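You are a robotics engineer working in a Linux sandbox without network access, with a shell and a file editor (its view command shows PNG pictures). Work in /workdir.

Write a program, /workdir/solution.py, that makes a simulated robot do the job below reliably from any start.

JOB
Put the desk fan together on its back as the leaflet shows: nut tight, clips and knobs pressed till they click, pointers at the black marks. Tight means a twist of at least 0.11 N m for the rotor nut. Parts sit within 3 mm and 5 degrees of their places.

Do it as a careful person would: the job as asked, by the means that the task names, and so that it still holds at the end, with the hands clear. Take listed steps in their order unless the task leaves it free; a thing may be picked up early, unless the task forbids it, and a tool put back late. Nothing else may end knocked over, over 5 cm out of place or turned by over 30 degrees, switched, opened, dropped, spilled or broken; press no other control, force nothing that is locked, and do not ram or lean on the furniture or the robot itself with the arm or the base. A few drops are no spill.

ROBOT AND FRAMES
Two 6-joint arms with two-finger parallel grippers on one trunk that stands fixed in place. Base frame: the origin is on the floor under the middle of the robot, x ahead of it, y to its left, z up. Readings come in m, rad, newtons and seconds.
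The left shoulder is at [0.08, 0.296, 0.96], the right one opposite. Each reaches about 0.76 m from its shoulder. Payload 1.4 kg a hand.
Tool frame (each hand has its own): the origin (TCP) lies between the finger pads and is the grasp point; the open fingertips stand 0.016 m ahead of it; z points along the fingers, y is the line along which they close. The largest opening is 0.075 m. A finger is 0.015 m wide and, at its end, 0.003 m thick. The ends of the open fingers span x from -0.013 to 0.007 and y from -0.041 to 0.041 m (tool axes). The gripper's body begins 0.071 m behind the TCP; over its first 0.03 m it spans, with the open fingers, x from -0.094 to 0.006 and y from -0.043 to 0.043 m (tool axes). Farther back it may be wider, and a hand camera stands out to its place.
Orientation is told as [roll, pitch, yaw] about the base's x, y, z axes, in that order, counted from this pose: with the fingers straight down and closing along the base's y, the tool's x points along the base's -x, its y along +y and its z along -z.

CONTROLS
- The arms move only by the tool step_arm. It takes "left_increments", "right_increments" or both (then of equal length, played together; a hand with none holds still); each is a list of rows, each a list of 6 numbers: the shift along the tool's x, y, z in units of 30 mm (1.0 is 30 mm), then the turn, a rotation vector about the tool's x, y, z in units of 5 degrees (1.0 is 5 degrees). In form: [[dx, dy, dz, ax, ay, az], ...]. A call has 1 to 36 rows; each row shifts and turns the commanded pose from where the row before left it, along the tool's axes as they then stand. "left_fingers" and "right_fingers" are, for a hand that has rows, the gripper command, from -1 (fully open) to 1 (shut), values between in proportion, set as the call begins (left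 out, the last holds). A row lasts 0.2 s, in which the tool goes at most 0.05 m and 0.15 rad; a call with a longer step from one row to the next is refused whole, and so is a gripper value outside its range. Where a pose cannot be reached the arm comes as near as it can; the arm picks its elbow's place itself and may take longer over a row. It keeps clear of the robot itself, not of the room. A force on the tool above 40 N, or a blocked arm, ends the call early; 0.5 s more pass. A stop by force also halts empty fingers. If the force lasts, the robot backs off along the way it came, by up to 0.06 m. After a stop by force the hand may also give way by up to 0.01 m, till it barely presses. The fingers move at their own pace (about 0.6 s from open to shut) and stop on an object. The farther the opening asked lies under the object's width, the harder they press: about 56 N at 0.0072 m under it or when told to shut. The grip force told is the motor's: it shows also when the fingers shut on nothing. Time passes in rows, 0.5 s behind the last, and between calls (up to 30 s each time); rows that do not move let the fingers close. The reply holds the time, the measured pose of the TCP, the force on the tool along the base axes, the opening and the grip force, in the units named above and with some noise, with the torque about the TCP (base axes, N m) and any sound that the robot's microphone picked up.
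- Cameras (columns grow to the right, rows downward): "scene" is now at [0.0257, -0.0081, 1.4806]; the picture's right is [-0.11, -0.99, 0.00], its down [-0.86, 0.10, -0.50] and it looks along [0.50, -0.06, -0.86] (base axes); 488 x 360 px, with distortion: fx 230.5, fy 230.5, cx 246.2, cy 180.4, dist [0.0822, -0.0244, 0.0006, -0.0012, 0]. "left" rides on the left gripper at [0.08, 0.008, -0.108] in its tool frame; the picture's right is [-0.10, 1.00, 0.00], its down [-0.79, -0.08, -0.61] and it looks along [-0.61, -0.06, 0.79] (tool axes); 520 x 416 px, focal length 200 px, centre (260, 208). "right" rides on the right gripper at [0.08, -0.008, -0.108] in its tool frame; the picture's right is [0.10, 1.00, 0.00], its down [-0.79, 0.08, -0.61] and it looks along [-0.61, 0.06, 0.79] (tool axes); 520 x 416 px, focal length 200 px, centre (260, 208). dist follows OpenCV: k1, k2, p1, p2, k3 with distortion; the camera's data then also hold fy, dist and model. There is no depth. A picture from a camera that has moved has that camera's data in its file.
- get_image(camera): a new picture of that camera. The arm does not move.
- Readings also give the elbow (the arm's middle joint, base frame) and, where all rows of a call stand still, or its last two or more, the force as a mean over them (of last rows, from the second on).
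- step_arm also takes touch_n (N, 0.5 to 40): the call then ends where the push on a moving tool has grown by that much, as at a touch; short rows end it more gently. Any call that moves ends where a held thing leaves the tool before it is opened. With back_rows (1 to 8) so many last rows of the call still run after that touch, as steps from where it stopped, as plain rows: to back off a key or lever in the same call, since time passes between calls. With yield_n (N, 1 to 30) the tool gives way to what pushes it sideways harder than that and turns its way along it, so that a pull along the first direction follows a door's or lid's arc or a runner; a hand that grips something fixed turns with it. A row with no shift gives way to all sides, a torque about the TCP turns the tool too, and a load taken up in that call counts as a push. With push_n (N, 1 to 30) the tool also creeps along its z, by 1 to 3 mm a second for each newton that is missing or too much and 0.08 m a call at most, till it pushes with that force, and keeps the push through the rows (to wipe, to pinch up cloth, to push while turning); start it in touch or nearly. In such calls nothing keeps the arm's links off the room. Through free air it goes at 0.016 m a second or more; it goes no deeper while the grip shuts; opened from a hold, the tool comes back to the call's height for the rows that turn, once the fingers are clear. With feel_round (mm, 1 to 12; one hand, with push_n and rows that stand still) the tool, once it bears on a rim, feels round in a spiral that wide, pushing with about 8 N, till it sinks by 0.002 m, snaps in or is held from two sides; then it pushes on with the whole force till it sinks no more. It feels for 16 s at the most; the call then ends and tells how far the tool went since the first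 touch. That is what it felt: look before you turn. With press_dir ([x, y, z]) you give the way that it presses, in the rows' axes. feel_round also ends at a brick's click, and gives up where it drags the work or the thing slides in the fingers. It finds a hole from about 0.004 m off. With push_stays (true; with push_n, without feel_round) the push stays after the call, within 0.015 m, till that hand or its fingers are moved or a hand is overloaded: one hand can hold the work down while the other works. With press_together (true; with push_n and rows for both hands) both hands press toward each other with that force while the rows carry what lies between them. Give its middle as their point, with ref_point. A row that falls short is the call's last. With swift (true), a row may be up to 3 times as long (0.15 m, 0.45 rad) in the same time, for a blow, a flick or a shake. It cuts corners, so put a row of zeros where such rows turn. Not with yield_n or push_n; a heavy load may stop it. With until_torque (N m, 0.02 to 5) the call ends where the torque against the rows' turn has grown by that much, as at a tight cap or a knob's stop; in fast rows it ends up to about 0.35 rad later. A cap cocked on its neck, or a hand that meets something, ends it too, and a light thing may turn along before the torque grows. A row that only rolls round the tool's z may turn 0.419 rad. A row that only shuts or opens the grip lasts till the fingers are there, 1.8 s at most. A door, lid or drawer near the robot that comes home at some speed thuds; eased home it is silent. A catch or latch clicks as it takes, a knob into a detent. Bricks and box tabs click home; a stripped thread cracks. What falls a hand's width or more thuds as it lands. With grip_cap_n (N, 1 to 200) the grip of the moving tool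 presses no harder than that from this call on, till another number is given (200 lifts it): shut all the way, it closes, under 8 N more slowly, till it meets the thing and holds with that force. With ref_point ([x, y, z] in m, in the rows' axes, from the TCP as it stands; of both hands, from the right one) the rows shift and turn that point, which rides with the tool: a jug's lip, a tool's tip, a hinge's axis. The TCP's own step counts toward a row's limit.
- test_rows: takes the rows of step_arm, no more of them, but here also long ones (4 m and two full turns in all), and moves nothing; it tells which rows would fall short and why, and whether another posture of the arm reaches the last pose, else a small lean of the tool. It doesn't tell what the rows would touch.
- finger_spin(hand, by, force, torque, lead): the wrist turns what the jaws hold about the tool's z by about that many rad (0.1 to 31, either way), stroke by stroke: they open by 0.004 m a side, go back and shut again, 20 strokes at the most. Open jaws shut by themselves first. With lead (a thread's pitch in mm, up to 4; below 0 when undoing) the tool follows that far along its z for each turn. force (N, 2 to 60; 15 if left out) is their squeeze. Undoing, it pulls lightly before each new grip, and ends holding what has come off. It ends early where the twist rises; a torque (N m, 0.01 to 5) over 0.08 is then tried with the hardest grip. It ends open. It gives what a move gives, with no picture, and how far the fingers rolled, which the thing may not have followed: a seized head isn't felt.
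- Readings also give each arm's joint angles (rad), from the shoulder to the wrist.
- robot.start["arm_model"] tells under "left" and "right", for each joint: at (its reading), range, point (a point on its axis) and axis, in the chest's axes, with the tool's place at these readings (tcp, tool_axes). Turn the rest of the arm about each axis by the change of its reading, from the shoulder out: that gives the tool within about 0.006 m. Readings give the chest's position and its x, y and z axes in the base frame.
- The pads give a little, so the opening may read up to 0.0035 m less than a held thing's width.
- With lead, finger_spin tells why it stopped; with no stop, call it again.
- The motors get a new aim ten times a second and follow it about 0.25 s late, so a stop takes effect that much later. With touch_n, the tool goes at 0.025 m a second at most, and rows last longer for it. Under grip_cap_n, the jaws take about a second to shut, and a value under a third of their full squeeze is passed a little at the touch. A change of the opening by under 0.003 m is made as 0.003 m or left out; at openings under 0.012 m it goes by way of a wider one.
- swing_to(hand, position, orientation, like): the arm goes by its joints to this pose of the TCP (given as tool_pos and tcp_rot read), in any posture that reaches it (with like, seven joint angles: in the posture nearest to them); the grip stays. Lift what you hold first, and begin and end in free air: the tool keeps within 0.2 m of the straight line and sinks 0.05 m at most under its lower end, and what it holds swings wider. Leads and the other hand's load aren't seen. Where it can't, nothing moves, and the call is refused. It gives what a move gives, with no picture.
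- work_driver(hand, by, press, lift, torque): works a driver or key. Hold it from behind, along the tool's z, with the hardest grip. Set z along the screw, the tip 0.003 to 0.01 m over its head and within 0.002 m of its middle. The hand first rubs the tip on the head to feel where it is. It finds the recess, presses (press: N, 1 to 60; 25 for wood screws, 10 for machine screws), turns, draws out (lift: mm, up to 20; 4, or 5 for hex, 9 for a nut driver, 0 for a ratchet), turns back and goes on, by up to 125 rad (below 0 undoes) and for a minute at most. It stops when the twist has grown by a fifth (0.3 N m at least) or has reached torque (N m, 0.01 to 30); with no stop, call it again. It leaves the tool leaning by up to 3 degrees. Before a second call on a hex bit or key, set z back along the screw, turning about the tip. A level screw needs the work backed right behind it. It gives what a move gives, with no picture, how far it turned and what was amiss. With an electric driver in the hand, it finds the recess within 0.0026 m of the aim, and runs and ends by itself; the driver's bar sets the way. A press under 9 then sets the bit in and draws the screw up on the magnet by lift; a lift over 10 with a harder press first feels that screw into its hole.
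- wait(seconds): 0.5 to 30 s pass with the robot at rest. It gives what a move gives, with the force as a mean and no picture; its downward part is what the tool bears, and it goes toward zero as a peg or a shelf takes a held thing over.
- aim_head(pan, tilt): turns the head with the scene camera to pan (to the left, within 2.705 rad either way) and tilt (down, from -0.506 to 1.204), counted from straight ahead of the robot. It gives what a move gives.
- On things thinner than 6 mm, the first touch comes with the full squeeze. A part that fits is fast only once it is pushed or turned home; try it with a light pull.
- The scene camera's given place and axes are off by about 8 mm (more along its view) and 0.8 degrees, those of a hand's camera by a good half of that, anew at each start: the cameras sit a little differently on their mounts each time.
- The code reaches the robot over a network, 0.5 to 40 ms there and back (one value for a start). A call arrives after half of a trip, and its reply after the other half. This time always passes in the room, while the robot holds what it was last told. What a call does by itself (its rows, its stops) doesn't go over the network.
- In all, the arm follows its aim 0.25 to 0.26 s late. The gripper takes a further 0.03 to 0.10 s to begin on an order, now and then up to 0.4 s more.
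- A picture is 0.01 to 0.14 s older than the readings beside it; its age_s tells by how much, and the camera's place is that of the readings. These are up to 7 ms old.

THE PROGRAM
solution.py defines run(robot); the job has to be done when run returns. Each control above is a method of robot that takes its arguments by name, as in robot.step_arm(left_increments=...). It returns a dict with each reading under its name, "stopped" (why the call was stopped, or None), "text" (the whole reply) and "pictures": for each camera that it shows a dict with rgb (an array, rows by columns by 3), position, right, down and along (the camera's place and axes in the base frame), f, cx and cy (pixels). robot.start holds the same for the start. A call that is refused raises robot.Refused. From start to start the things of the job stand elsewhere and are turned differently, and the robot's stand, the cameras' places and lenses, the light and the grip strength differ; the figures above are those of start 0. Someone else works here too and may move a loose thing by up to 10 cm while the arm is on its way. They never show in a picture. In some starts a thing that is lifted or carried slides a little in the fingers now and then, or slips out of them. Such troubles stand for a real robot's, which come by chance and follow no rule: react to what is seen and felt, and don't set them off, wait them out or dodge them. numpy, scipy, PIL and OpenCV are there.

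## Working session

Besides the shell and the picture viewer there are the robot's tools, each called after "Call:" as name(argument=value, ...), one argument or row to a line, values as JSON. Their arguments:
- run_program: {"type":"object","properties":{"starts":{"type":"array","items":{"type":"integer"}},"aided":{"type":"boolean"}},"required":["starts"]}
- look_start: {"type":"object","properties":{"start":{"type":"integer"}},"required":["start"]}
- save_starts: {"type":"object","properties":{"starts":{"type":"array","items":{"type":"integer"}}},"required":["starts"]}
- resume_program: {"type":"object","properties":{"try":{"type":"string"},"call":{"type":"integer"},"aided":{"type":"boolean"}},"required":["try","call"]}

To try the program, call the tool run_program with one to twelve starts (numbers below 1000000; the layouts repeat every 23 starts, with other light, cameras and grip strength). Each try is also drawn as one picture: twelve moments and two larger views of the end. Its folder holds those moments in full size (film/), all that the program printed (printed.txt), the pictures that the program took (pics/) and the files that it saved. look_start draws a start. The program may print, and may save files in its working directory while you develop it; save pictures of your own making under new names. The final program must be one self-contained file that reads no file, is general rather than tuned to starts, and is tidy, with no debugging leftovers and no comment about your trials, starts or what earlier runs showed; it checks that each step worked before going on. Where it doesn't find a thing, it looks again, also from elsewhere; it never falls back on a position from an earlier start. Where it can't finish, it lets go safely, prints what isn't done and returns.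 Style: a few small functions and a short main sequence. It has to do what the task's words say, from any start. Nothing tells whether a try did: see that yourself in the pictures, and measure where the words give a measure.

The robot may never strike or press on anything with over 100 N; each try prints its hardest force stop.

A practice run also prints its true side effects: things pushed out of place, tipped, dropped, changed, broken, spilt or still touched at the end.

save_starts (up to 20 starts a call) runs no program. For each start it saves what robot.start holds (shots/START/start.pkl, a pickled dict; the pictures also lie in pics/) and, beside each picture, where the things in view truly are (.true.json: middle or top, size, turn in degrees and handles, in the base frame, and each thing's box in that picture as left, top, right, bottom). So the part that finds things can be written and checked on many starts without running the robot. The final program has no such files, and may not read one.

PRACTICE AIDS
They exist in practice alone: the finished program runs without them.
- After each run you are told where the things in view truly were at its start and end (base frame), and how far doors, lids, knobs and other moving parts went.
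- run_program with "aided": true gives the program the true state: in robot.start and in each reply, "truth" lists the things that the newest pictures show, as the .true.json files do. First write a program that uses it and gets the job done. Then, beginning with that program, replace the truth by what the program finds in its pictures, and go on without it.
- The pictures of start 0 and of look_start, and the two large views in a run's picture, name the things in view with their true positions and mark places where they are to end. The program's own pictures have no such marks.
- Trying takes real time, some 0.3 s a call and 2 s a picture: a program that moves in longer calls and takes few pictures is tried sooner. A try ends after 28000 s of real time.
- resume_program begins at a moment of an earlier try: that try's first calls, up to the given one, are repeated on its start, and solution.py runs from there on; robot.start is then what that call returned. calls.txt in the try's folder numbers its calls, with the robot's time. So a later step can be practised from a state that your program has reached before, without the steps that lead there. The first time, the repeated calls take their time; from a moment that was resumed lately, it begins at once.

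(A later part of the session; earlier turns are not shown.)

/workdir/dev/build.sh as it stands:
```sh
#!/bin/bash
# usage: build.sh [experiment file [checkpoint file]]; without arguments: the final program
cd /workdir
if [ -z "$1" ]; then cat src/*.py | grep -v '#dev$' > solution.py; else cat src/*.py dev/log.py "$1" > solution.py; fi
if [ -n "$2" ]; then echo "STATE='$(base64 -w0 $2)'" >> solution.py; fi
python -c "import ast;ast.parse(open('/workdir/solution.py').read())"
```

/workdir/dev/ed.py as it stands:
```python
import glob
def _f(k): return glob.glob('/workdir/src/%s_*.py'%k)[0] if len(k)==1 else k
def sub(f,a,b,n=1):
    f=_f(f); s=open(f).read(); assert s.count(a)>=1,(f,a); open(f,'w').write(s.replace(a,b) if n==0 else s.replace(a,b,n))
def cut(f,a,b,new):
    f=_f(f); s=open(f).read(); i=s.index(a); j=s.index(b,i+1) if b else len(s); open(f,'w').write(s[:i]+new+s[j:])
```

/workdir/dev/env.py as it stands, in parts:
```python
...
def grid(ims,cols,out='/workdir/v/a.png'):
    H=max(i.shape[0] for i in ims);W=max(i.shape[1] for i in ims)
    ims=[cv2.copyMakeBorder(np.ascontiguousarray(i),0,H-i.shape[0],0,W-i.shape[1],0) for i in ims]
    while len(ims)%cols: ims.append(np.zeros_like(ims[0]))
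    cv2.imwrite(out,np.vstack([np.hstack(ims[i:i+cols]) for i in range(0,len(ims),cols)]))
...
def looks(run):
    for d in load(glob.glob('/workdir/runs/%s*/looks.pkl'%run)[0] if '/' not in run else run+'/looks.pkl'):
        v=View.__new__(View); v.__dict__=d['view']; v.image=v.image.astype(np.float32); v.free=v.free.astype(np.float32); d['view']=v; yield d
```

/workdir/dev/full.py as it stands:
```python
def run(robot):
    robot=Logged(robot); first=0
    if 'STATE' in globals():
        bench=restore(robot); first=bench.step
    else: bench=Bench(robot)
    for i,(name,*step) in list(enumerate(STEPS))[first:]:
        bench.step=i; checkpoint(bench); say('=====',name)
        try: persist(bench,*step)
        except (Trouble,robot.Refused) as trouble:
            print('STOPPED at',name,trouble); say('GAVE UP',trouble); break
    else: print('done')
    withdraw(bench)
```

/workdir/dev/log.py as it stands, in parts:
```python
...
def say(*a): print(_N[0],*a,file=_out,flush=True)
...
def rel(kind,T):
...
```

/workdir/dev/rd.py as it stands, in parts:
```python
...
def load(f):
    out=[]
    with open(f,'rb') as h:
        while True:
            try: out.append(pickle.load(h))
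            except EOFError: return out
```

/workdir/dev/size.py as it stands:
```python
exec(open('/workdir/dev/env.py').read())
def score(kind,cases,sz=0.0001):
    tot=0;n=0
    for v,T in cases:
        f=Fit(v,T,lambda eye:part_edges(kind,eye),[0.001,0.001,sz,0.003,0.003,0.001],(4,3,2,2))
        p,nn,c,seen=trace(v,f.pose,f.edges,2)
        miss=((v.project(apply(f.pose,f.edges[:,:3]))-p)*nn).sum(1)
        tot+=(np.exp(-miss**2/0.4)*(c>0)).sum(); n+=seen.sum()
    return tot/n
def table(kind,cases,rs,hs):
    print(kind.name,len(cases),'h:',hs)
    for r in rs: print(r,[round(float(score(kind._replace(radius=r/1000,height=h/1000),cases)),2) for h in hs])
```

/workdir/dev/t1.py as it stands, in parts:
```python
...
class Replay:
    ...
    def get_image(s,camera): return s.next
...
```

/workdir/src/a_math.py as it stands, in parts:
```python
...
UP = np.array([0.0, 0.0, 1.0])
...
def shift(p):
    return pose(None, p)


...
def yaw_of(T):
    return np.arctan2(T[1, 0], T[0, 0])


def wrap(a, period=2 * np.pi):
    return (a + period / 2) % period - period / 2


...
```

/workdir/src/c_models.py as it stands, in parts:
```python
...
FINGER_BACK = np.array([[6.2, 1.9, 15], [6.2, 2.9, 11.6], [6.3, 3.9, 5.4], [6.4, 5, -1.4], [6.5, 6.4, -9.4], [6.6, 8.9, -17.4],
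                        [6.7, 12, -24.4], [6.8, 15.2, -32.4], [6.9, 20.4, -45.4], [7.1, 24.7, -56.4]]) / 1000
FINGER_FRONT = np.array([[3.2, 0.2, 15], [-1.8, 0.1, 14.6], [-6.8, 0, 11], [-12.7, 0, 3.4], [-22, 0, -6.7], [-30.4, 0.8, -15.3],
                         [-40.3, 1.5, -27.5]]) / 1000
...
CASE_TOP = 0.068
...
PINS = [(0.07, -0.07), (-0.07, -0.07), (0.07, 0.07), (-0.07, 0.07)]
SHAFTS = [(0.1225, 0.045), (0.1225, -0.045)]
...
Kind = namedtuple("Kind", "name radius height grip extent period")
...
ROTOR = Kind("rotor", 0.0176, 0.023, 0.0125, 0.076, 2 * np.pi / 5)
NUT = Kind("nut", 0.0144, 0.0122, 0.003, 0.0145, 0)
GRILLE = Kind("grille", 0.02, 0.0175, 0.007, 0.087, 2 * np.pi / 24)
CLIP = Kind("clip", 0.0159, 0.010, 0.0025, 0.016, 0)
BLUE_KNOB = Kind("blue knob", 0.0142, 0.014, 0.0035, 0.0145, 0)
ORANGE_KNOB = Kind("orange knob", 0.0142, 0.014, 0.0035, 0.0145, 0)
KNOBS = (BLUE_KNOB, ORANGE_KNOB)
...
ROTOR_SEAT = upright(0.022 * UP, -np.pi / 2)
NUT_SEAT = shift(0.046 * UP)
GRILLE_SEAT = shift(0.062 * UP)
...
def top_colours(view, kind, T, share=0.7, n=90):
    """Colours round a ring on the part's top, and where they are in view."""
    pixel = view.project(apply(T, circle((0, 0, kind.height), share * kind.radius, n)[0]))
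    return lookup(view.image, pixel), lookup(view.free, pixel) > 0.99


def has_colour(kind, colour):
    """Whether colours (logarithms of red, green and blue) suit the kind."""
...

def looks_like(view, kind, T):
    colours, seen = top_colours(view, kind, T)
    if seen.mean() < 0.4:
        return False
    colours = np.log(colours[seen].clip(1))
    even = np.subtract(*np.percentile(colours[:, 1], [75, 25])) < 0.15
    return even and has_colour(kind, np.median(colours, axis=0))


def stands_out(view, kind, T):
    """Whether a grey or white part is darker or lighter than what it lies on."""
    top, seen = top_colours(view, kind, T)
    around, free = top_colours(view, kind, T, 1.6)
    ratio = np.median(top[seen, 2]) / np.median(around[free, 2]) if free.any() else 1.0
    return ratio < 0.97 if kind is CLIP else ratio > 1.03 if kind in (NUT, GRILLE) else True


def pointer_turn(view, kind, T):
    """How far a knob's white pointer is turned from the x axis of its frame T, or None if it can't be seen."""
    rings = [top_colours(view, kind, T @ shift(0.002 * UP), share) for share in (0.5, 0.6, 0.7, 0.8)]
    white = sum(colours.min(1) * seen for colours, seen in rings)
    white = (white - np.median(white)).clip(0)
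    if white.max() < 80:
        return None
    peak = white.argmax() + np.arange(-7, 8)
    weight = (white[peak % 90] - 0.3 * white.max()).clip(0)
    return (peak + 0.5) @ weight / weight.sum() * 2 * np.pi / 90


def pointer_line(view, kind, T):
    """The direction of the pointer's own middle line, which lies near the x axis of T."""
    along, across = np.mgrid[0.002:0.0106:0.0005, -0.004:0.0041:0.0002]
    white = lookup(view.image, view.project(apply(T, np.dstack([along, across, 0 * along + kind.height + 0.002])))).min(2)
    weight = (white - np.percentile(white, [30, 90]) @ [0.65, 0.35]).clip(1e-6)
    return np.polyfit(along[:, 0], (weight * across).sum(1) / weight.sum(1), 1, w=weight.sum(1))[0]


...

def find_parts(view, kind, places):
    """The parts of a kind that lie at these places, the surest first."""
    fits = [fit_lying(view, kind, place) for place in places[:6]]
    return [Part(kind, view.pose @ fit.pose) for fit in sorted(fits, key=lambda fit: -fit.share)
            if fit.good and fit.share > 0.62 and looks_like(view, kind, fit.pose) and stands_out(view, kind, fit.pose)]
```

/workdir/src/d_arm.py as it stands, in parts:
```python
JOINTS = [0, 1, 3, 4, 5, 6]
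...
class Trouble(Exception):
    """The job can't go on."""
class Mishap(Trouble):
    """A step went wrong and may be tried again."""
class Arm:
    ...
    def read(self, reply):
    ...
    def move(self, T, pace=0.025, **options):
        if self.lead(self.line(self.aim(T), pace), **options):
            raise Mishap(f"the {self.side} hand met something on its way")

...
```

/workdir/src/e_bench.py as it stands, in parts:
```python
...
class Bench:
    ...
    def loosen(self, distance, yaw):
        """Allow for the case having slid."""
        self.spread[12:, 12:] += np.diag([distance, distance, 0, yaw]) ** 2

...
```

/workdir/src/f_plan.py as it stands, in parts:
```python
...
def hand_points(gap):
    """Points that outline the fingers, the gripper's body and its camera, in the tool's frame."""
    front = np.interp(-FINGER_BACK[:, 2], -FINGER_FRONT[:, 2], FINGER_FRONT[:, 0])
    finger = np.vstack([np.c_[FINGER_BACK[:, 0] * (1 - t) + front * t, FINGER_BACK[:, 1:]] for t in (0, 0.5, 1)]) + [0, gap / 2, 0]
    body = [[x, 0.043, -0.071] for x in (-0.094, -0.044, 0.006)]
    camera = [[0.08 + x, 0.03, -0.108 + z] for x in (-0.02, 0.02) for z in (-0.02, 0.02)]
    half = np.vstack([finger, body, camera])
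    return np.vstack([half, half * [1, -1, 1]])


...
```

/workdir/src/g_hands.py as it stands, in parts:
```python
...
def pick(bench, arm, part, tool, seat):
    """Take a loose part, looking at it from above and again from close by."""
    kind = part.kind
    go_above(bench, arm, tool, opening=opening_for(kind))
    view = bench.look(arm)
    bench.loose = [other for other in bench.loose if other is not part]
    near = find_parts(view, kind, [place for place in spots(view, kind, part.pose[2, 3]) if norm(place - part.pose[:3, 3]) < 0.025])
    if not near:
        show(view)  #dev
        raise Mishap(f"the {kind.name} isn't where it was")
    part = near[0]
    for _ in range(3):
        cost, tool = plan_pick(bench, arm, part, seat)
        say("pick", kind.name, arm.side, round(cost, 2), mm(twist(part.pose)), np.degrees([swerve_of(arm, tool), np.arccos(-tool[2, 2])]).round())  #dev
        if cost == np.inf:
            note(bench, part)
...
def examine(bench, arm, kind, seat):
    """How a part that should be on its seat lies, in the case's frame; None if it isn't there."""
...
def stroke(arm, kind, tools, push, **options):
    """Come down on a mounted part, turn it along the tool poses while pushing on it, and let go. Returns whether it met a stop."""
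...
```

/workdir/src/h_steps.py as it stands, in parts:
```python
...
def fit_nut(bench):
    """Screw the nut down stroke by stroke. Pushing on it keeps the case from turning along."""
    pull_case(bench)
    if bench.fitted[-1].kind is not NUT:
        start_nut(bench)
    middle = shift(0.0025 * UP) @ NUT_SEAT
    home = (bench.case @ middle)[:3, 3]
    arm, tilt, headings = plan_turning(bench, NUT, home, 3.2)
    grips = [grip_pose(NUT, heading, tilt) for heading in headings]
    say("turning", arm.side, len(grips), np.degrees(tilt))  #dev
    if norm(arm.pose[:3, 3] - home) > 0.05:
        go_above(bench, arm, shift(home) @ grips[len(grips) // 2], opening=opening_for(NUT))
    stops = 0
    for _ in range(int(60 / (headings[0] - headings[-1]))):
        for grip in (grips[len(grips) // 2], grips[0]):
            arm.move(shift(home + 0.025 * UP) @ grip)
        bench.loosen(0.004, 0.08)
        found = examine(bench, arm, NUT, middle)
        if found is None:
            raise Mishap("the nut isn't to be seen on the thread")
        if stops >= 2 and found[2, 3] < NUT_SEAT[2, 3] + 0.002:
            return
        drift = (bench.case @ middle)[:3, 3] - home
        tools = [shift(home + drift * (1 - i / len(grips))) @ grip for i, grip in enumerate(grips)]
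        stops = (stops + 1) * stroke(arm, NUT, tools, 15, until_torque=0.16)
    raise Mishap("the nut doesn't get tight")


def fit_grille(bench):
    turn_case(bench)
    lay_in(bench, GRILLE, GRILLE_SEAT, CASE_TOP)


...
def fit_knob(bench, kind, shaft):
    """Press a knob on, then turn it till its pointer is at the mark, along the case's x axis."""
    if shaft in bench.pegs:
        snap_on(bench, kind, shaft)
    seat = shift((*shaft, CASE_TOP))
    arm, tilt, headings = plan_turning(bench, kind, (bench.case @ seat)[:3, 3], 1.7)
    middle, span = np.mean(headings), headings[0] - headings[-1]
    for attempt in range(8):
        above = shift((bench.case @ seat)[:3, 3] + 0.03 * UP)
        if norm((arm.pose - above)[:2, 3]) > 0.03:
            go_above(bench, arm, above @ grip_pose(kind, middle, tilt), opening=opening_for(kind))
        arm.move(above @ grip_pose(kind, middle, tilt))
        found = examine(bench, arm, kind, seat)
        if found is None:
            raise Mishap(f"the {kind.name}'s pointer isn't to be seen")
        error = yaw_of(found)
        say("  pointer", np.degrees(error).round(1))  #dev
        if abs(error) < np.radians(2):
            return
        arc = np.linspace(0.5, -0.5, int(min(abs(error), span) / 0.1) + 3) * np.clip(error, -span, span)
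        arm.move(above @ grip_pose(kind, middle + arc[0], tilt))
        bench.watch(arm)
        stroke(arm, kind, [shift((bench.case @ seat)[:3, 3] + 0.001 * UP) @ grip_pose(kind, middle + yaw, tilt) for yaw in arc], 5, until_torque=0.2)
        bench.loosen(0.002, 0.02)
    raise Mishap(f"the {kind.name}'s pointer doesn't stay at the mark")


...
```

View /workdir/v/a.png

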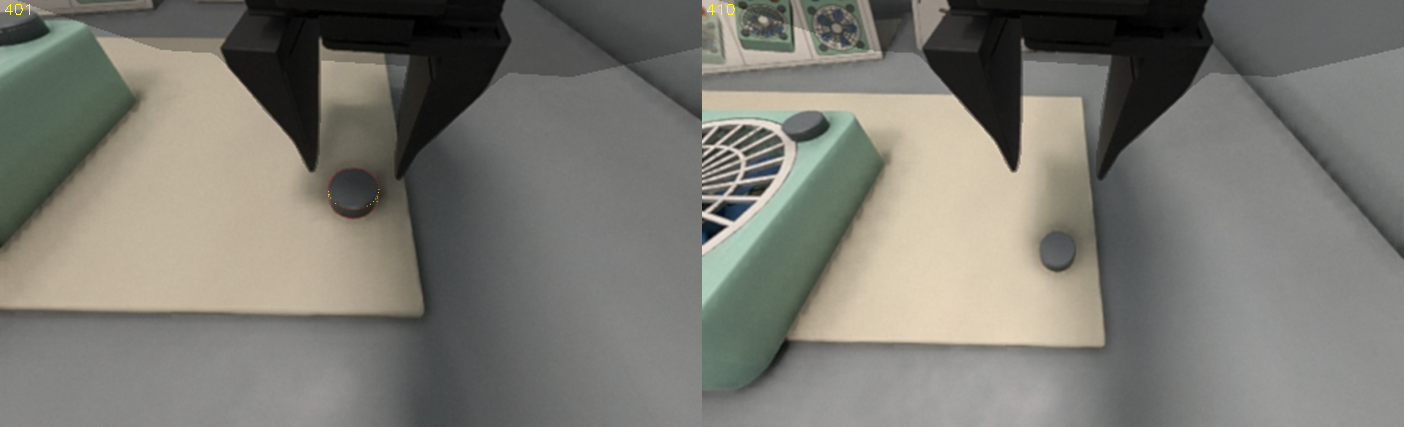

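```bash
cd /workdir && python - <<'EOF'
exec(open('/workdir/dev/size.py').read())
L=load('runs/030_start1/log.pkl')
n0=271
hist={'left':[],'right':[]}
for i,(name,k,r,_) in enumerate(L):
    for s in hist:
        if s+'_joint angles' in r: hist[s].append((n0+i,np.array(r[s+'_joint angles'])[JOINTS]))
for d in looks('030'):
    if d['n']>397 or not d['play'].any(): continue
    h=[q for n,q in hist[d['side']] if n<=d['n']]
    dq=np.diff([q[0] for q in h])[-4:]
    print(d['n'],d['side'][0],'dq0',(dq*1000).round(),'tot',((d['play']+d['offset'])*1000).round(1),'play',(d['play']*1000).round(1),'P' if d['bend'].any() else '')
EOF
```

```text
274 r dq0 [ -2. 159.] tot [  -0.3   15.5  -14.3   -5.9    4.2 -119.2] play [-0.3  1.7  0.1  6.2 -4.1 -5.8] 
276 r dq0 [ -2. 159.   0.] tot [  -1.    15.1  -15.3   -4.3    4.  -116.5] play [-0.7  0.8 -0.4  7.3 -4.1 -2.3] 
285 r dq0 [-2.  0.  0. -1.] tot [  -0.5   14.3  -12.   -13.8   10.9 -114.9] play [ 0.1  0.9  1.8 -1.8  2.8 -0.5] 
295 r dq0 [  0.   0.   0. 458.] tot [  -1.4   14.6  -12.4   -8.5   10.4 -117.5] play [-0.6 -0.2  2.8  3.   2.2 -1.9] 
297 r dq0 [  0.   0. 458.   1.] tot [  -3.1   14.3  -15.5   -7.6    9.3 -118.4] play [-2.1 -1.8  0.9  3.8  1.1 -1.9] 
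299 r dq0 [  0. 458.   1.   2.] tot [  -3.6   17.3  -19.6   -4.5    7.6 -118.8] play [-2.6  0.2 -2.1  6.7 -0.6 -1.9] 
302 r dq0 [ 1.  2.  0. -3.] tot [  -0.8   16.6  -19.5   -8.6    6.5 -116.4] play [ 0.2 -0.7 -2.1  2.9 -1.6  0.2] P
305 r dq0 [ 0. -3.  0.  1.] tot [  -1.8   20.5  -20.2   -4.4    7.6 -118.3] play [-0.7  2.7 -2.2  6.7 -0.5 -1.4] 
308 r dq0 [0. 1. 0. 2.] tot [  -2.6   16.7  -19.7   -8.5    4.1 -115.7] play [-1.6 -1.  -2.3  3.  -3.9  0.6] P
312 r dq0 [ 2.  0.  0. -2.] tot [  -1.5   20.3  -17.4   -6.5    6.5 -115.3] play [-0.5  2.6 -0.1  5.1 -1.6  0.9] 
316 l dq0 [  1.  -1.   1. 536.] tot [ -5.   22.4 -13.5   5.   -6.2 -22.7] play [-0.5  0.7  2.3 -1.7 -4.5  0.3] 
323 l dq0 [  0.   0.   2. 176.] tot [ -4.3  21.6 -17.6   4.5   0.5 -25.8] play [ 0.5  0.7 -3.6 -0.7  2.2 -2.3] 
325 l dq0 [  0.   2. 176.  -1.] tot [ -3.1  21.1 -19.4   7.1   2.3 -25.2] play [ 1.7  1.  -6.4  2.3  3.8 -1.6] 
327 l dq0 [  2. 176.  -1.  -2.] tot [ -2.7  22.1 -19.6   7.5   0.9 -23. ] play [ 2.2  2.7 -7.5  2.9  2.3  0.4] 
330 l dq0 [-1. -2.  0.  3.] tot [ -6.8  19.7 -20.4   5.7   1.1 -23. ] play [-1.5  1.1 -8.8  1.1  2.4  0.5] P
335 l dq0 [  4. -12.  -4.   5.] tot [ -6.4  21.4 -22.8  10.2   1.5 -23.6] play [ -0.9   3.7 -12.    5.5   2.6  -0.2] P
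338 l dq0 [-4.  5.  0.  2.] tot [ -6.4  20.2 -16.6   6.6   1.3 -24.8] play [-0.7  2.7 -6.3  2.2  2.3 -1.3] 
341 l dq0 [ 0.  2. -2.  2.] tot [ -7.2  26.6 -33.7  14.1   1.6 -27.9] play [ -1.2  10.3 -24.4   9.6   2.5  -4.3] P
345 l dq0 [ 2.  4. -2.  0.] tot [ -7.   20.  -18.3  10.2  -0.5 -26.8] play [-0.8  4.3 -9.5  5.7  0.4 -3.1] 
349 l dq0 [0. 0. 0. 0.] tot [ -6.   19.8  -2.3   0.6   0.6 -25. ] play [ 0.   2.9  7.3 -3.7  1.5 -1. ] 
353 r dq0 [  0.   0.   1. 259.] tot [   8.1   13.3  -13.5   -8.2    5.8 -113.7] play [ 5.3 -2.7  1.9  3.6 -2.2  1.8] 
355 r dq0 [  0.   1. 259.  14.] tot [   4.9   12.1  -13.2  -13.5    5.9 -114.1] play [ 2.1 -3.6 -0.6  0.9 -2.1  1.1] 
360 r dq0 [  1.   0.  -1. 265.] tot [   0.6   11.9   -8.1  -18.5    7.1 -113.8] play [-2.1 -4.1  5.8 -5.  -0.9  1.3] 
362 r dq0 [  0.  -1. 265.   7.] tot [   0.9   17.6   -9.9  -12.8    8.1 -114.5] play [-1.8  0.8  5.   0.3  0.2  0.7] 
364 r dq0 [ -1. 265.   7.   2.] tot [   1.    18.3  -16.8  -10.6    8.  -114.8] play [-1.5  1.6 -2.1  2.6  0.   0.4] 
367 r dq0 [7. 2. 0. 0.] tot [   1.4   15.4  -18.   -10.7    7.1 -116.1] play [-0.9 -0.6 -4.   2.6 -0.8 -0.9] P
370 r dq0 [0. 0. 0. 0.] tot [   1.7   12.2  -27.1   -7.3    4.4 -113.7] play [ -0.3  -1.6 -15.5   6.3  -3.5   1. ] P
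374 r dq0 [ 0. -4.  2.  0.] tot [   3.2   13.    -7.   -16.1    8.4 -115. ] play [ 1.1 -1.1  5.1 -2.6  0.5 -0.2] 
377 r dq0 [   2.    0.    0. -138.] tot [   6.4   16.4  -17.7   -8.5    6.2 -114.2] play [ 4.   1.3 -3.7  3.9 -1.7  0.8] 
379 r dq0 [   0.    0. -138.    2.] tot [   2.8   12.4  -16.9   -8.3    7.4 -114.7] play [ 0.5 -2.9 -2.9  4.4 -0.4  0.4] 
384 r dq0 [ -2.   0.  -2. 484.] tot [  -3.7   16.4  -14.   -11.7    3.5 -118.2] play [-5.7  2.1 -1.7  1.6 -4.1 -3. ] 
386 r dq0 [  0.  -2. 484.   8.] tot [  -3.7   17.5  -14.7  -11.3    4.4 -118.6] play [-5.4  3.8 -3.6  2.4 -3.1 -3.2] 
388 r dq0 [ -2. 484.   8.   6.] tot [  -3.    19.3  -18.    -8.3    2.9 -118.6] play [-4.5  6.  -7.4  5.5 -4.4 -2.9] 
391 r dq0 [ 8.  6.  1. -1.] tot [  -1.5   16.7  -18.5   -8.6    3.  -118.4] play [-2.8  3.8 -8.   4.8 -4.2 -2.5] P
392 r dq0 [ 8.  6.  1. -1.] tot [  -1.    15.6  -17.    -8.9    3.3 -118.6] play [-2.3  3.  -6.7  4.3 -3.8 -2.5] P
396 r dq0 [-1. -2.  0. -2.] tot [   0.6   14.4  -10.9  -11.5    4.8 -116. ] play [-0.6  1.8 -0.7  1.8 -2.2  0.1] 
```

```bash
cd /workdir && python - <<'EOF'
exec(open('dev/ed.py').read())
sub('c','Kind("clip", 0.0159, 0.010, 0.0025, 0.016, 0)','Kind("clip", 0.0154, 0.0103, 0.0025, 0.0155, 0)')
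cut('c','def looks_like(','def pointer_turn(','''def looks_like(view, kind, T):
    colours, seen = top_colours(view, kind, T)
    return seen.mean() > 0.4 and has_colour(kind, np.log(np.median(colours[seen], axis=0).clip(1)))


def stands_out(view, kind, T):
    """Whether the part's top is plain and, if grey or white, darker or lighter than what it lies on."""
    top, seen = top_colours(view, kind, T)
    around, free = top_colours(view, kind, T, 1.6)
    ratio = np.median(top[seen, 2]) / np.median(around[free, 2]) if free.any() else 1.0
    plain = np.divide(*np.percentile(top[seen, 1], [75, 25])) < 1.2
    return plain and (ratio < 0.97 if kind is CLIP else ratio > 1.03 if kind in (NUT, GRILLE) else True)


''')
sub('c','''def find_parts(view, kind, places):''','''def find_parts(view, kind, places, expected=False):''')
sub('c','''looks_like(view, kind, fit.pose) and stands_out(view, kind, fit.pose)]''','''looks_like(view, kind, fit.pose) and (expected or stands_out(view, kind, fit.pose))]''')
sub('g','''< 0.025])
    if not near''','''< 0.025], True)
    if not near''')
EOF
dev/build.sh dev/full.py runs/030_start1/ck_396.pkl
```

```text
(no output)
```

Call:
resume_program(
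  try="030_start1",
  call=396,
  aided=true,
)

```text
start 1: the program ran to its end; ended at 924 s after 206 calls; force stops 0; side effects: none; picture: runs/031_start1/film.png
truly, at the start (base frame, m): fan rotor middle [0.649, 0.161, 0.76], turned -90.0 degrees; front grille middle [0.645, -0.27, 0.758], turned -90.0 degrees; rotor nut middle [0.535, 0.1, 0.755], turned 180.0 degrees; grille clip middle [0.51, -0.2, 0.754], turned 180.0 degrees; grille clip middle [0.495, -0.265, 0.754], turned 180.0 degrees; grille clip middle [0.51, -0.33, 0.754], turned 180.0 degrees; grille clip middle [0.49, 0.16, 0.754], turned 180.0 degrees; speed knob middle [0.535, 0.225, 0.756], turned -55.0 degrees; timer knob middle [0.483, 0.241, 0.756], turned -122.0 degrees; room door lever middle [0.338, -0.734, 1.021], turned to -0.0 degrees (shut 0.0, open 40.0); yellow t-shirt middle [0.593, 0.41, 0.792], its own corners (two of the hem, then the upper outer ends) [[0.704, 0.435, 0.795], [0.701, 0.36, 0.789], [0.621, 0.343, 0.791], [0.624, 0.473, 0.792]], the middle of its top edge [0.705, 0.412, 0.791], 27% lying open; desk fan case middle [0.595, -0.05, 0.786], turned -90.0 degrees
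truly, at the end (base frame, m): fan rotor middle [0.515, -0.036, 0.782], turned 6.0 degrees; front grille middle [0.511, -0.036, 0.82], turned -55.0 degrees; rotor nut middle [0.511, -0.036, 0.802], turned -99.0 degrees; grille clip middle [0.435, 0.027, 0.822], turned -144.0 degrees; grille clip middle [0.588, -0.099, 0.822], turned -158.0 degrees; grille clip middle [0.449, -0.113, 0.822], turned -147.0 degrees; grille clip middle [0.574, 0.041, 0.822], turned -176.0 degrees; speed knob middle [0.454, 0.081, 0.824], turned 5.0 degrees; timer knob middle [0.544, 0.09, 0.824], turned 6.0 degrees; yellow t-shirt middle [0.593, 0.41, 0.792], its own corners (two of the hem, then the upper outer ends) [[0.704, 0.435, 0.795], [0.701, 0.36, 0.789], [0.621, 0.343, 0.791], [0.624, 0.473, 0.792]], the middle of its top edge [0.705, 0.412, 0.791], 27% lying open; folded t-shirt middle [0.613, 0.402, 0.771], turned -89.0 degrees; folded t-shirt middle [0.611, 0.405, 0.75], turned -91.0 degrees; desk fan case middle [0.509, -0.011, 0.786], turned 6.0 degrees
truly, parts that move: room door lever turns from 0 (shut) to 40 (open) degrees: -0 at the start, -0 to -0 on the way, -0 at the end
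Trying again: the blue knob doesn't click.
done
```

```bash
cd /workdir; cat $(ls -d runs/* | tail -1)/dbg.txt | cut -c1-200
```

```text
396 ===== clip 4
399 pick clip right 1.23 [ 513.7 -333.4  747.7    0.    -0.    -0. ] [0. 8.]
401   refit True 50 0.78 [ 0.4 -3.8 -4.2 -0.1 -0.1 -0. ]
403   gap 0.0294 [ 1.3 -0.1  4.2] [-1.6  0.3 -1.1]
406   hold False True 16 16 0.62 [-0.   0.1 -0.2 -0.  -0.  -0. ]
408   hold False True 23 23 0.88 [-0.2 -0.  -0.  -0.   0.   0. ]
413   peck 0 [-0.1 -0.5 -6.2] [-4.1 -2.1  4.8] TRUE [ 0  1 -6] t1 y-153
415 HEARD snap
416   pressed snap [-2.8 -1.9 18.4] [ 0.4 -1.2 -0.3  0.8  0.2 -0.3]
420   examine True 50 0.78 [-0.7 -0.3  1.4 -0.  -0.   0. ] TRUE [-1  0  0] t0 y-153
420 ===== blue knob
424 pick blue knob left 1.12 [537.8 222.2 742.7   0.   -0.   35.2] [-36.  12.]
426   refit True 46 0.71 [-0.6  0.5  0.8  0.1  0.1  0.2]
428   gap 0.0267 [-0.3  0.3  3.5] [-1.2  0.3 -2.1]
431   hold False True 26 26 0.93 [ 0.6 -0.1 -0.4  0.  -0.1  0. ]
433   hold False True 25 26 0.89 [ 0.1 -0.1 -0.3  0.  -0.1 -0. ]
438   peck 0 [-0.5 -0.8 -2.4] [ 1.6 -0.8  5.2] TRUE [-1  0 -1] t0 y0
443   gauge True 26 0.93 [-3.8  1.9 -0.1] [0.  0.2 0.1]
449   peck 1 [-0.1 -0.4 -6.1] [-4.   2.4  1.5] TRUE [-1  0 -6] t0 y0
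454   pressed  [-1.5  1.  25.8] [-0.7 -0.4 -0.2 -0.5 -0.1 -0. ]
454 MISHAP the blue knob doesn't click
457   hold False True 27 27 0.96 [-0.1 -0.1  0.   0.  -0.  -0. ]
469 pick blue knob left 0.82 [477.5 169.2 740.9   0.1  -0.   63.5] [-24.   8.]
471   refit True 49 0.77 [-3.4  0.   0.9  0.1  0.1  0.5]
473   gap 0.0266 [-1.3  0.9  5.4] [ 1.2 -1.2  5.3]
476   hold False True 28 27 0.85 [ 1.3 -0.   0.4  0.   0.  -0. ]
478   hold False True 28 29 0.85 [ 0.2  0.  -0.2 -0.  -0.   0. ]
483   peck 0 [-0.6  0.5 -6.3] [-4.7  3.1  2.8] TRUE [-1  1 -7] t0 y-1
485 HEARD snap
486   pressed snap [-4.4  1.7 16.4] [-0.9  0.1 -0.  -0.1 -0.1  0. ]
490   examine True 47 0.73 [-0.  -0.   0.8  0.  -0.  -0.6] TRUE [-1  0  0] t0 y-1
492   examine True 46 0.73 [-0.  -0.1  0.7  0.  -0.  -0.9] TRUE [-1  0  0] t0 y-1
492   pointer -0.6
492 ===== orange knob
495 pick orange knob left 2.06 [486.5 238.8 741.9   0.1   0.2 -33.4] [-36.  20.]
497   refit True 53 0.82 [-0.3 -0.4  1.4 -0.  -0.   0.1]
499   gap 0.0262 [-3.2  0.   1.7] [-1.3  0.1 -0.7]
502   hold False True 30 29 0.97 [ 1.4 -0.1  0.   0.  -0.2 -0. ]
504   hold False True 28 28 0.9 [ 0.3  0.1 -0.3 -0.  -0.1  0. ]
509   peck 0 [-0.3 -0.1 -6.6] [ 6.2 -3.   7.6] TRUE [ 0  1 -7] t0 y-89
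511 HEARD snap
512   pressed snap [-2.4  0.2 17.9] [-0.4 -0.1 -0.   0.2 -0.2 -0.2]
516   examine True 53 0.83 [-0.4  0.1  0.7  0.  -0.   1.4] TRUE [0 1 0] t0 y-88
518   examine True 52 0.81 [ -0.3   0.2   0.8   0.1  -0.  -88.6] TRUE [0 1 0] t0 y-88
518   pointer -87.8
524 STOPPED stopped in row 3 (left hand): the torque grew by the amount asked; the commanded pose is now the measured one
530   examine True 50 0.77 [ -0.5   0.2   1.1   0.1  -0.  -85.3] TRUE [-1  0  0] t0 y-84
530   pointer -84.7
536 STOPPED stopped in row 3 (left hand): the torque grew by the amount asked; the commanded pose is now the measured one
542   examine True 52 0.8 [ -0.3   0.1   1.    0.1  -0.  -79.2] TRUE [-1  1  0] t0 y-78
542   pointer -77.7
548 STOPPED stopped in row 3 (left hand): the torque grew by the amount asked; the commanded pose is now the measured one
554   examine True 45 0.69 [ -0.4   0.1   1.1   0.1  -0.  -74.3] TRUE [0 1 0] t0 y-73
554   pointer -74.3
560 STOPPED stopped in row 3 (left hand): the torque grew by the amount asked; the commanded pose is now the measured one
566   examine True 53 0.83 [ -0.4   0.2   1.2   0.1  -0.  -67.8] TRUE [-1  0  0] t0 y-68
566   pointer -68.1
572 STOPPED stopped in row 3 (left hand): the torque grew by the amount asked; the commanded pose is now the measured one
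578   examine True 51 0.8 [ -0.3   0.2   1.    0.1  -0.  -61.6] TRUE [-1 -1  0] t0 y-62
578   pointer -61.6
589   examine True 55 0.86 [-0.2  0.1  0.8  0.  -0.  -0.5] TRUE [-1  0  0] t0 y-3
589   pointer -2.3
600   examine True 53 0.82 [-0.4  0.2  1.1  0.  -0.   1.9] TRUE [-1  0  0] t0 y0
600   pointer -0.3
```

```bash
cd /workdir && python - <<'EOF'
exec(open('/workdir/dev/size.py').read())
L=load('runs/031_start1/log.pkl')
for i,(name,k,r,_) in enumerate(L):
    n=396+i
    if 448<=n<=456 or 521<=n<=528 or 581<=n<=586:
        t=[(x['centre'],x['yaw'],x['tilt'],x['foot_top_z'][0]) for x in r.get('truth',[]) if x['name']==('speed knob' if n<460 else 'timer knob')]
        if 'left_force' in r: print(n,name[:5],r['left_tool_pos'],r['left_tcp_rot'],r['left_force'],r['left_moment'],r['left_joint angles'][3:],len(k.get('left_increments',[])))
        else: print(n,t)
cases=[(d['view'],inv(d['view'].pose)@d['case']@d['fitted'][-1][1]) for d in looks('031') if d['n'] in (490,492,516,530,600)]
table(BLUE_KNOB,cases,[13.7,13.9,14.1,14.3,14.5],[13.5,14,14.5,15,15.5])
ims=[]
for d in looks('031'):
    if d['n'] in (449,454,600):
        v=d['view']; ims.append(cv2.resize(v.image[110:250,170:350][::-1,::-1,::-1].clip(0,255).astype(np.uint8),None,fx=2.8,fy=2.8,interpolation=cv2.INTER_CUBIC))
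grid(ims,3)
EOF
```

```text
448 step_ [0.467, 0.0802, 0.8342] [-0.007, -0.222, 0.201] [-4.0, 2.4, 1.5] [0.05, 0.04, 0.02] [1.267, 0.894, 1.705, 0.672] 3
449 [([0.468, 0.083, 0.825], 1.0, 0, 0.817)]
450 step_ [0.4666, 0.0796, 0.8324] [-0.003, -0.222, 0.197] [-1.5, 1.0, 13.3] [-0.07, 0.01, -0.01] [1.269, 0.892, 1.709, 0.672] 3
451 step_ [0.4658, 0.0799, 0.831] [-0.003, -0.222, 0.197] [-2.7, 1.3, 17.4] [0.06, 0.03, 0.05] [1.274, 0.887, 1.709, 0.674] 3
452 step_ [0.4659, 0.0799, 0.8302] [-0.003, -0.222, 0.197] [-0.3, 0.5, 21.9] [0.01, 0.03, 0.02] [1.279, 0.883, 1.709, 0.672] 3
453 step_ [0.4641, 0.0808, 0.828] [0.004, -0.217, 0.195] [-1.5, 1.0, 25.8] [0.02, 0.04, 0.01] [1.281, 0.885, 1.709, 0.672] 3
454 [([0.468, 0.083, 0.824], 1.0, 0, 0.816)]
455 step_ [0.4642, 0.0815, 0.8758] [0.009, -0.204, 0.196] [-1.9, 1.5, -2.5] [-0.04, -0.07, -0.03] [1.138, 1.07, 1.707, 0.672] 5
456 step_ [0.4678, 0.1686, 0.8767] [0.003, -0.206, -0.281] [6.0, -2.5, 0.9] [0.07, 0.08, 0.03] [1.391, 0.915, 1.581, 0.031] 7
521 step_ [0.5517, 0.0888, 0.8379] [-0.005, -0.423, -1.152] [-1.6, 0.7, 1.0] [0.03, 0.03, 0.03] [0.906, 0.93, 1.272, -0.74] 6
522 step_ [0.552, 0.0893, 0.8366] [-0.007, -0.421, -1.152] [-1.6, 0.8, 0.9] [0.08, -0.1, 0.06] [0.902, 0.932, 1.274, -0.742] 1
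523 step_ [0.5517, 0.0894, 0.836] [-0.007, -0.419, -1.152] [3.7, -1.3, 5.1] [0.0, 0.01, 0.01] [0.902, 0.932, 1.274, -0.742] 3
524 step_ [0.5498, 0.0888, 0.837] [-0.004, -0.419, -1.075] [-7.5, 2.7, -1.5] [-0.08, -0.05, 0.07] [0.958, 0.883, 1.302, -0.66] 17
525 swing [0.5499, 0.0888, 0.8372] [-0.004, -0.419, -1.074] [-0.3, -0.2, 0.2] [-0.08, 0.18, -0.01] [0.958, 0.881, 1.302, -0.658] 0
526 step_ [0.5498, 0.0888, 0.8371] [-0.004, -0.419, -1.074] [0.0, 0.5, -0.3] [-0.05, 0.14, 0.02] [0.958, 0.883, 1.302, -0.658] 3
527 step_ [0.55, 0.089, 0.8372] [-0.004, -0.419, -1.074] [1.0, -0.1, -1.2] [0.01, 0.0, 0.01] [0.958, 0.883, 1.302, -0.658] 1
528 step_ [0.5465, 0.0905, 0.8617] [-0.012, -0.41, -1.07] [-0.9, 0.5, -1.5] [0.0, -0.03, 0.03] [0.887, 0.981, 1.302, -0.658] 3
581 step_ [0.5442, 0.0874, 0.8384] [-0.005, -0.422, -0.927] [4.8, -2.4, 1.5] [0.02, 0.06, 0.09] [1.063, 0.794, 1.354, -0.503] 6
582 step_ [0.5446, 0.0882, 0.8369] [-0.003, -0.424, -0.925] [-3.7, 1.1, 0.7] [0.18, -0.1, 0.0] [1.068, 0.787, 1.354, -0.503] 1
583 step_ [0.5438, 0.0864, 0.8363] [0.0, -0.421, -0.929] [4.6, -1.6, 5.1] [0.1, -0.03, -0.1] [1.068, 0.787, 1.358, -0.501] 3
584 step_ [0.5412, 0.0853, 0.836] [-0.007, -0.417, 0.134] [-7.1, 4.4, 4.1] [0.0, -0.03, -0.14] [1.077, 0.791, 1.789, 0.539] 12
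585 step_ [0.5416, 0.086, 0.8377] [-0.005, -0.421, 0.136] [0.9, -0.4, -0.4] [0.09, 0.09, -0.04] [1.075, 0.792, 1.792, 0.541] 3
586 step_ [0.5416, 0.0859, 0.8376] [-0.005, -0.421, 0.136] [-0.8, 0.4, 0.0] [0.01, 0.01, -0.05] [1.075, 0.792, 1.792, 0.541] 1
blue knob 5 h: [13.5, 14, 14.5, 15, 15.5]
13.7 [0.45, 0.55, 0.68, 0.72, 0.65]
13.9 [0.52, 0.63, 0.72, 0.7, 0.58]
14.1 [0.57, 0.66, 0.69, 0.6, 0.47]
14.3 [0.54, 0.6, 0.58, 0.49, 0.38]
14.5 [0.49, 0.5, 0.47, 0.41, 0.36]
```

View /workdir/v/a.png

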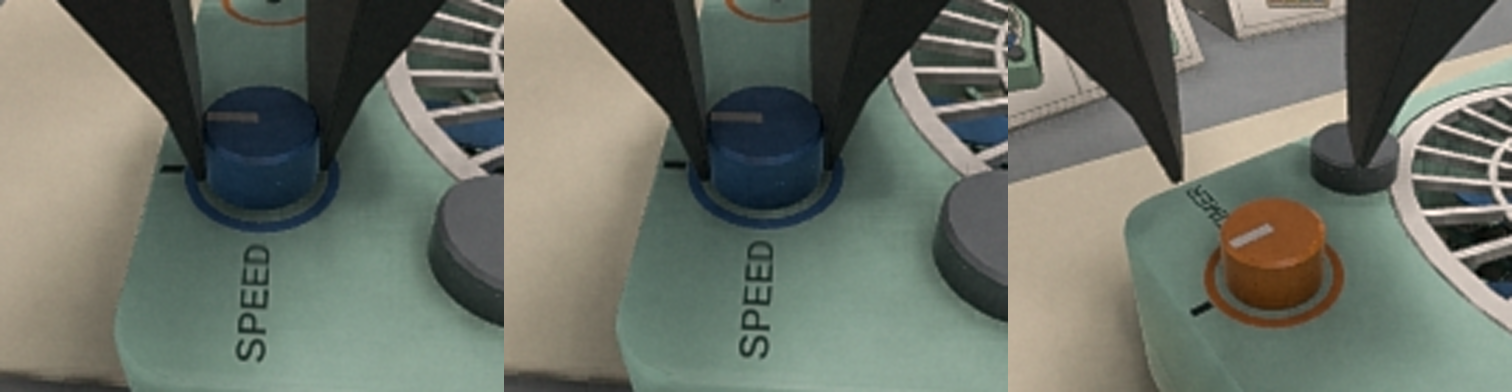

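```bash
cd /workdir && python - <<'EOF'
exec(open('dev/ed.py').read())
sub('c','0.0154, 0.0103, 0.0025, 0.0155, 0)','0.0154, 0.0103, 0.0038, 0.0155, 0)')
sub('c','0.0142, 0.014, 0.0035, 0.0145, 0)','0.0139, 0.0146, 0.006, 0.014, 0)',0)
sub('c','0.0144, 0.0122, 0.003, 0.0145, 0)','0.0144, 0.0122, 0.0035, 0.0145, 0)')
sub('c','0 * along + kind.height + 0.002','0 * along + kind.height + 0.0014')
sub('c','T @ shift(0.002 * UP), share)','T @ shift(0.0014 * UP), share)')
sub('f','''    front = np.interp(-FINGER_BACK[:, 2], -FINGER_FRONT[:, 2], FINGER_FRONT[:, 0])''','''    front = np.interp(-FINGER_BACK[:, 2], [*-FINGER_FRONT[:, 2], 0.071], [*FINGER_FRONT[:, 0], -0.094])''')
sub('h',''' for yaw in arc], 5, until_torque=0.2)''',''' for yaw in arc], 5)''')
sub('h','''[shift((bench.case @ seat)[:3, 3] + 0.001 * UP) @ grip_pose''','''[shift((bench.case @ seat)[:3, 3]) @ grip_pose''')
cut('h','    stops = 0\n','\n\n\ndef fit_grille','''    stopped = proved = False
    for _ in range(int(60 / (headings[0] - headings[-1]))):
        first = len(grips) // 2 if stopped else 0
        for grip in (grips[len(grips) // 2], grips[first]):
            arm.move(shift(home + 0.025 * UP) @ grip)
        bench.loosen(0.004, 0.1)
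        yaw = yaw_of(bench.case)
        found = examine(bench, arm, NUT, middle)
        if found is None:
            raise Mishap("the nut isn't to be seen on the thread")
        if proved and wrap(yaw_of(bench.case) - yaw) < -0.08:
            if found[2, 3] > NUT_SEAT[2, 3] + 0.002:
                raise Trouble("the nut is stuck on the thread")
            return
        drift = (bench.case @ middle)[:3, 3] - home
        if stopped:
            stroke(arm, NUT, [shift(home + drift) @ grip for grip in grips[first:first + 3]], 10)
            stopped, proved = False, True
        else:
            tools = [shift(home + drift * (1 - i / len(grips))) @ grip for i, grip in enumerate(grips)]
            stopped, proved = stroke(arm, NUT, tools, 15, until_torque=0.16), False
    raise Mishap("the nut doesn't get tight")''')
sub('h','''Pushing on it keeps the case from turning along."""''','''Pushing on it keeps the case from turning along.

    A stroke that ends by torque is followed by a short one without that limit. If the whole case then turns, the nut is tight.
    """''')
sub('h','''        first = len(grips) // 2 if stopped else 0
''','''        first = len(grips) // 2 if stopped or proved else 0
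''')
sub('h','''            tools = [shift(home + drift * (1 - i / len(grips))) @ grip for i, grip in enumerate(grips)]
''','''            tools = [shift(home + drift * share) @ grip for share, grip in zip(np.linspace(1, 0, len(grips) - first), grips[first:])]
''')
s=open('dev/full.py').read()
s+='''    if _T[0]:
        robot.aim_head(pan=0,tilt=0.85); robot.get_image(camera='scene')
        say('FINAL',*['%s:%s'%(k.name[:2],rel(k,T)[5:]) for k,T in [(ROTOR,ROTOR_SEAT),(NUT,NUT_SEAT),(GRILLE,GRILLE_SEAT)]+[(CLIP,shift((*p,CASE_TOP))) for p in PINS]+[(k,shift((*p,CASE_TOP))) for k,p in zip(KNOBS,SHAFTS)]])
'''
open('dev/full.py','w').write(s)
EOF
cat > dev/sum.py <<'EOF'
import sys,glob,re
n=int(sys.argv[1]) if len(sys.argv)>1 else 1
for run in sorted(glob.glob('/workdir/runs/*'))[-n:]:
    try: lines=open(run+'/dbg.txt').read().split('\n')
    except Exception as e: print(run,e); continue
    out=[]
    for l in lines:
        w=l.split()
        if len(w)<2: continue
        if w[1]=='=====': out.append('|'+w[2][:2]+(w[3] if w[2]=='clip' else '')+'@'+w[0])
        elif w[1]=='peck': out[-1]+='.'
        elif w[1]=='drag': out[-1]+='d'
        elif w[1]=='pointer': out[-1]+='p'
        elif w[1]=='search': out[-1]+='s'
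        elif w[1]=='MISHAP': out.append('[%s %s]'%(w[0],' '.join(w[2:]).replace('the ','')))
        elif w[1]=='GAVE': out.append('**'+l+'**')
        elif w[1]=='STOPPED' and 'torque' not in l: out.append('{%s %s}'%(w[0],l.split('):')[-1].split(';')[0][:50]))
        elif w[1]=='HEARD' and w[2]!='snap': out.append('<%s %s>'%(w[0],' '.join(w[2:])))
        elif w[1]=='FINAL': out.append('\n    '+re.sub(r'\[ *','[',re.sub(r'  +',' ',l)))
    print(run.split('/')[-1],' '.join(out))
EOF
dev/build.sh dev/full.py
```

```text
(no output)
```

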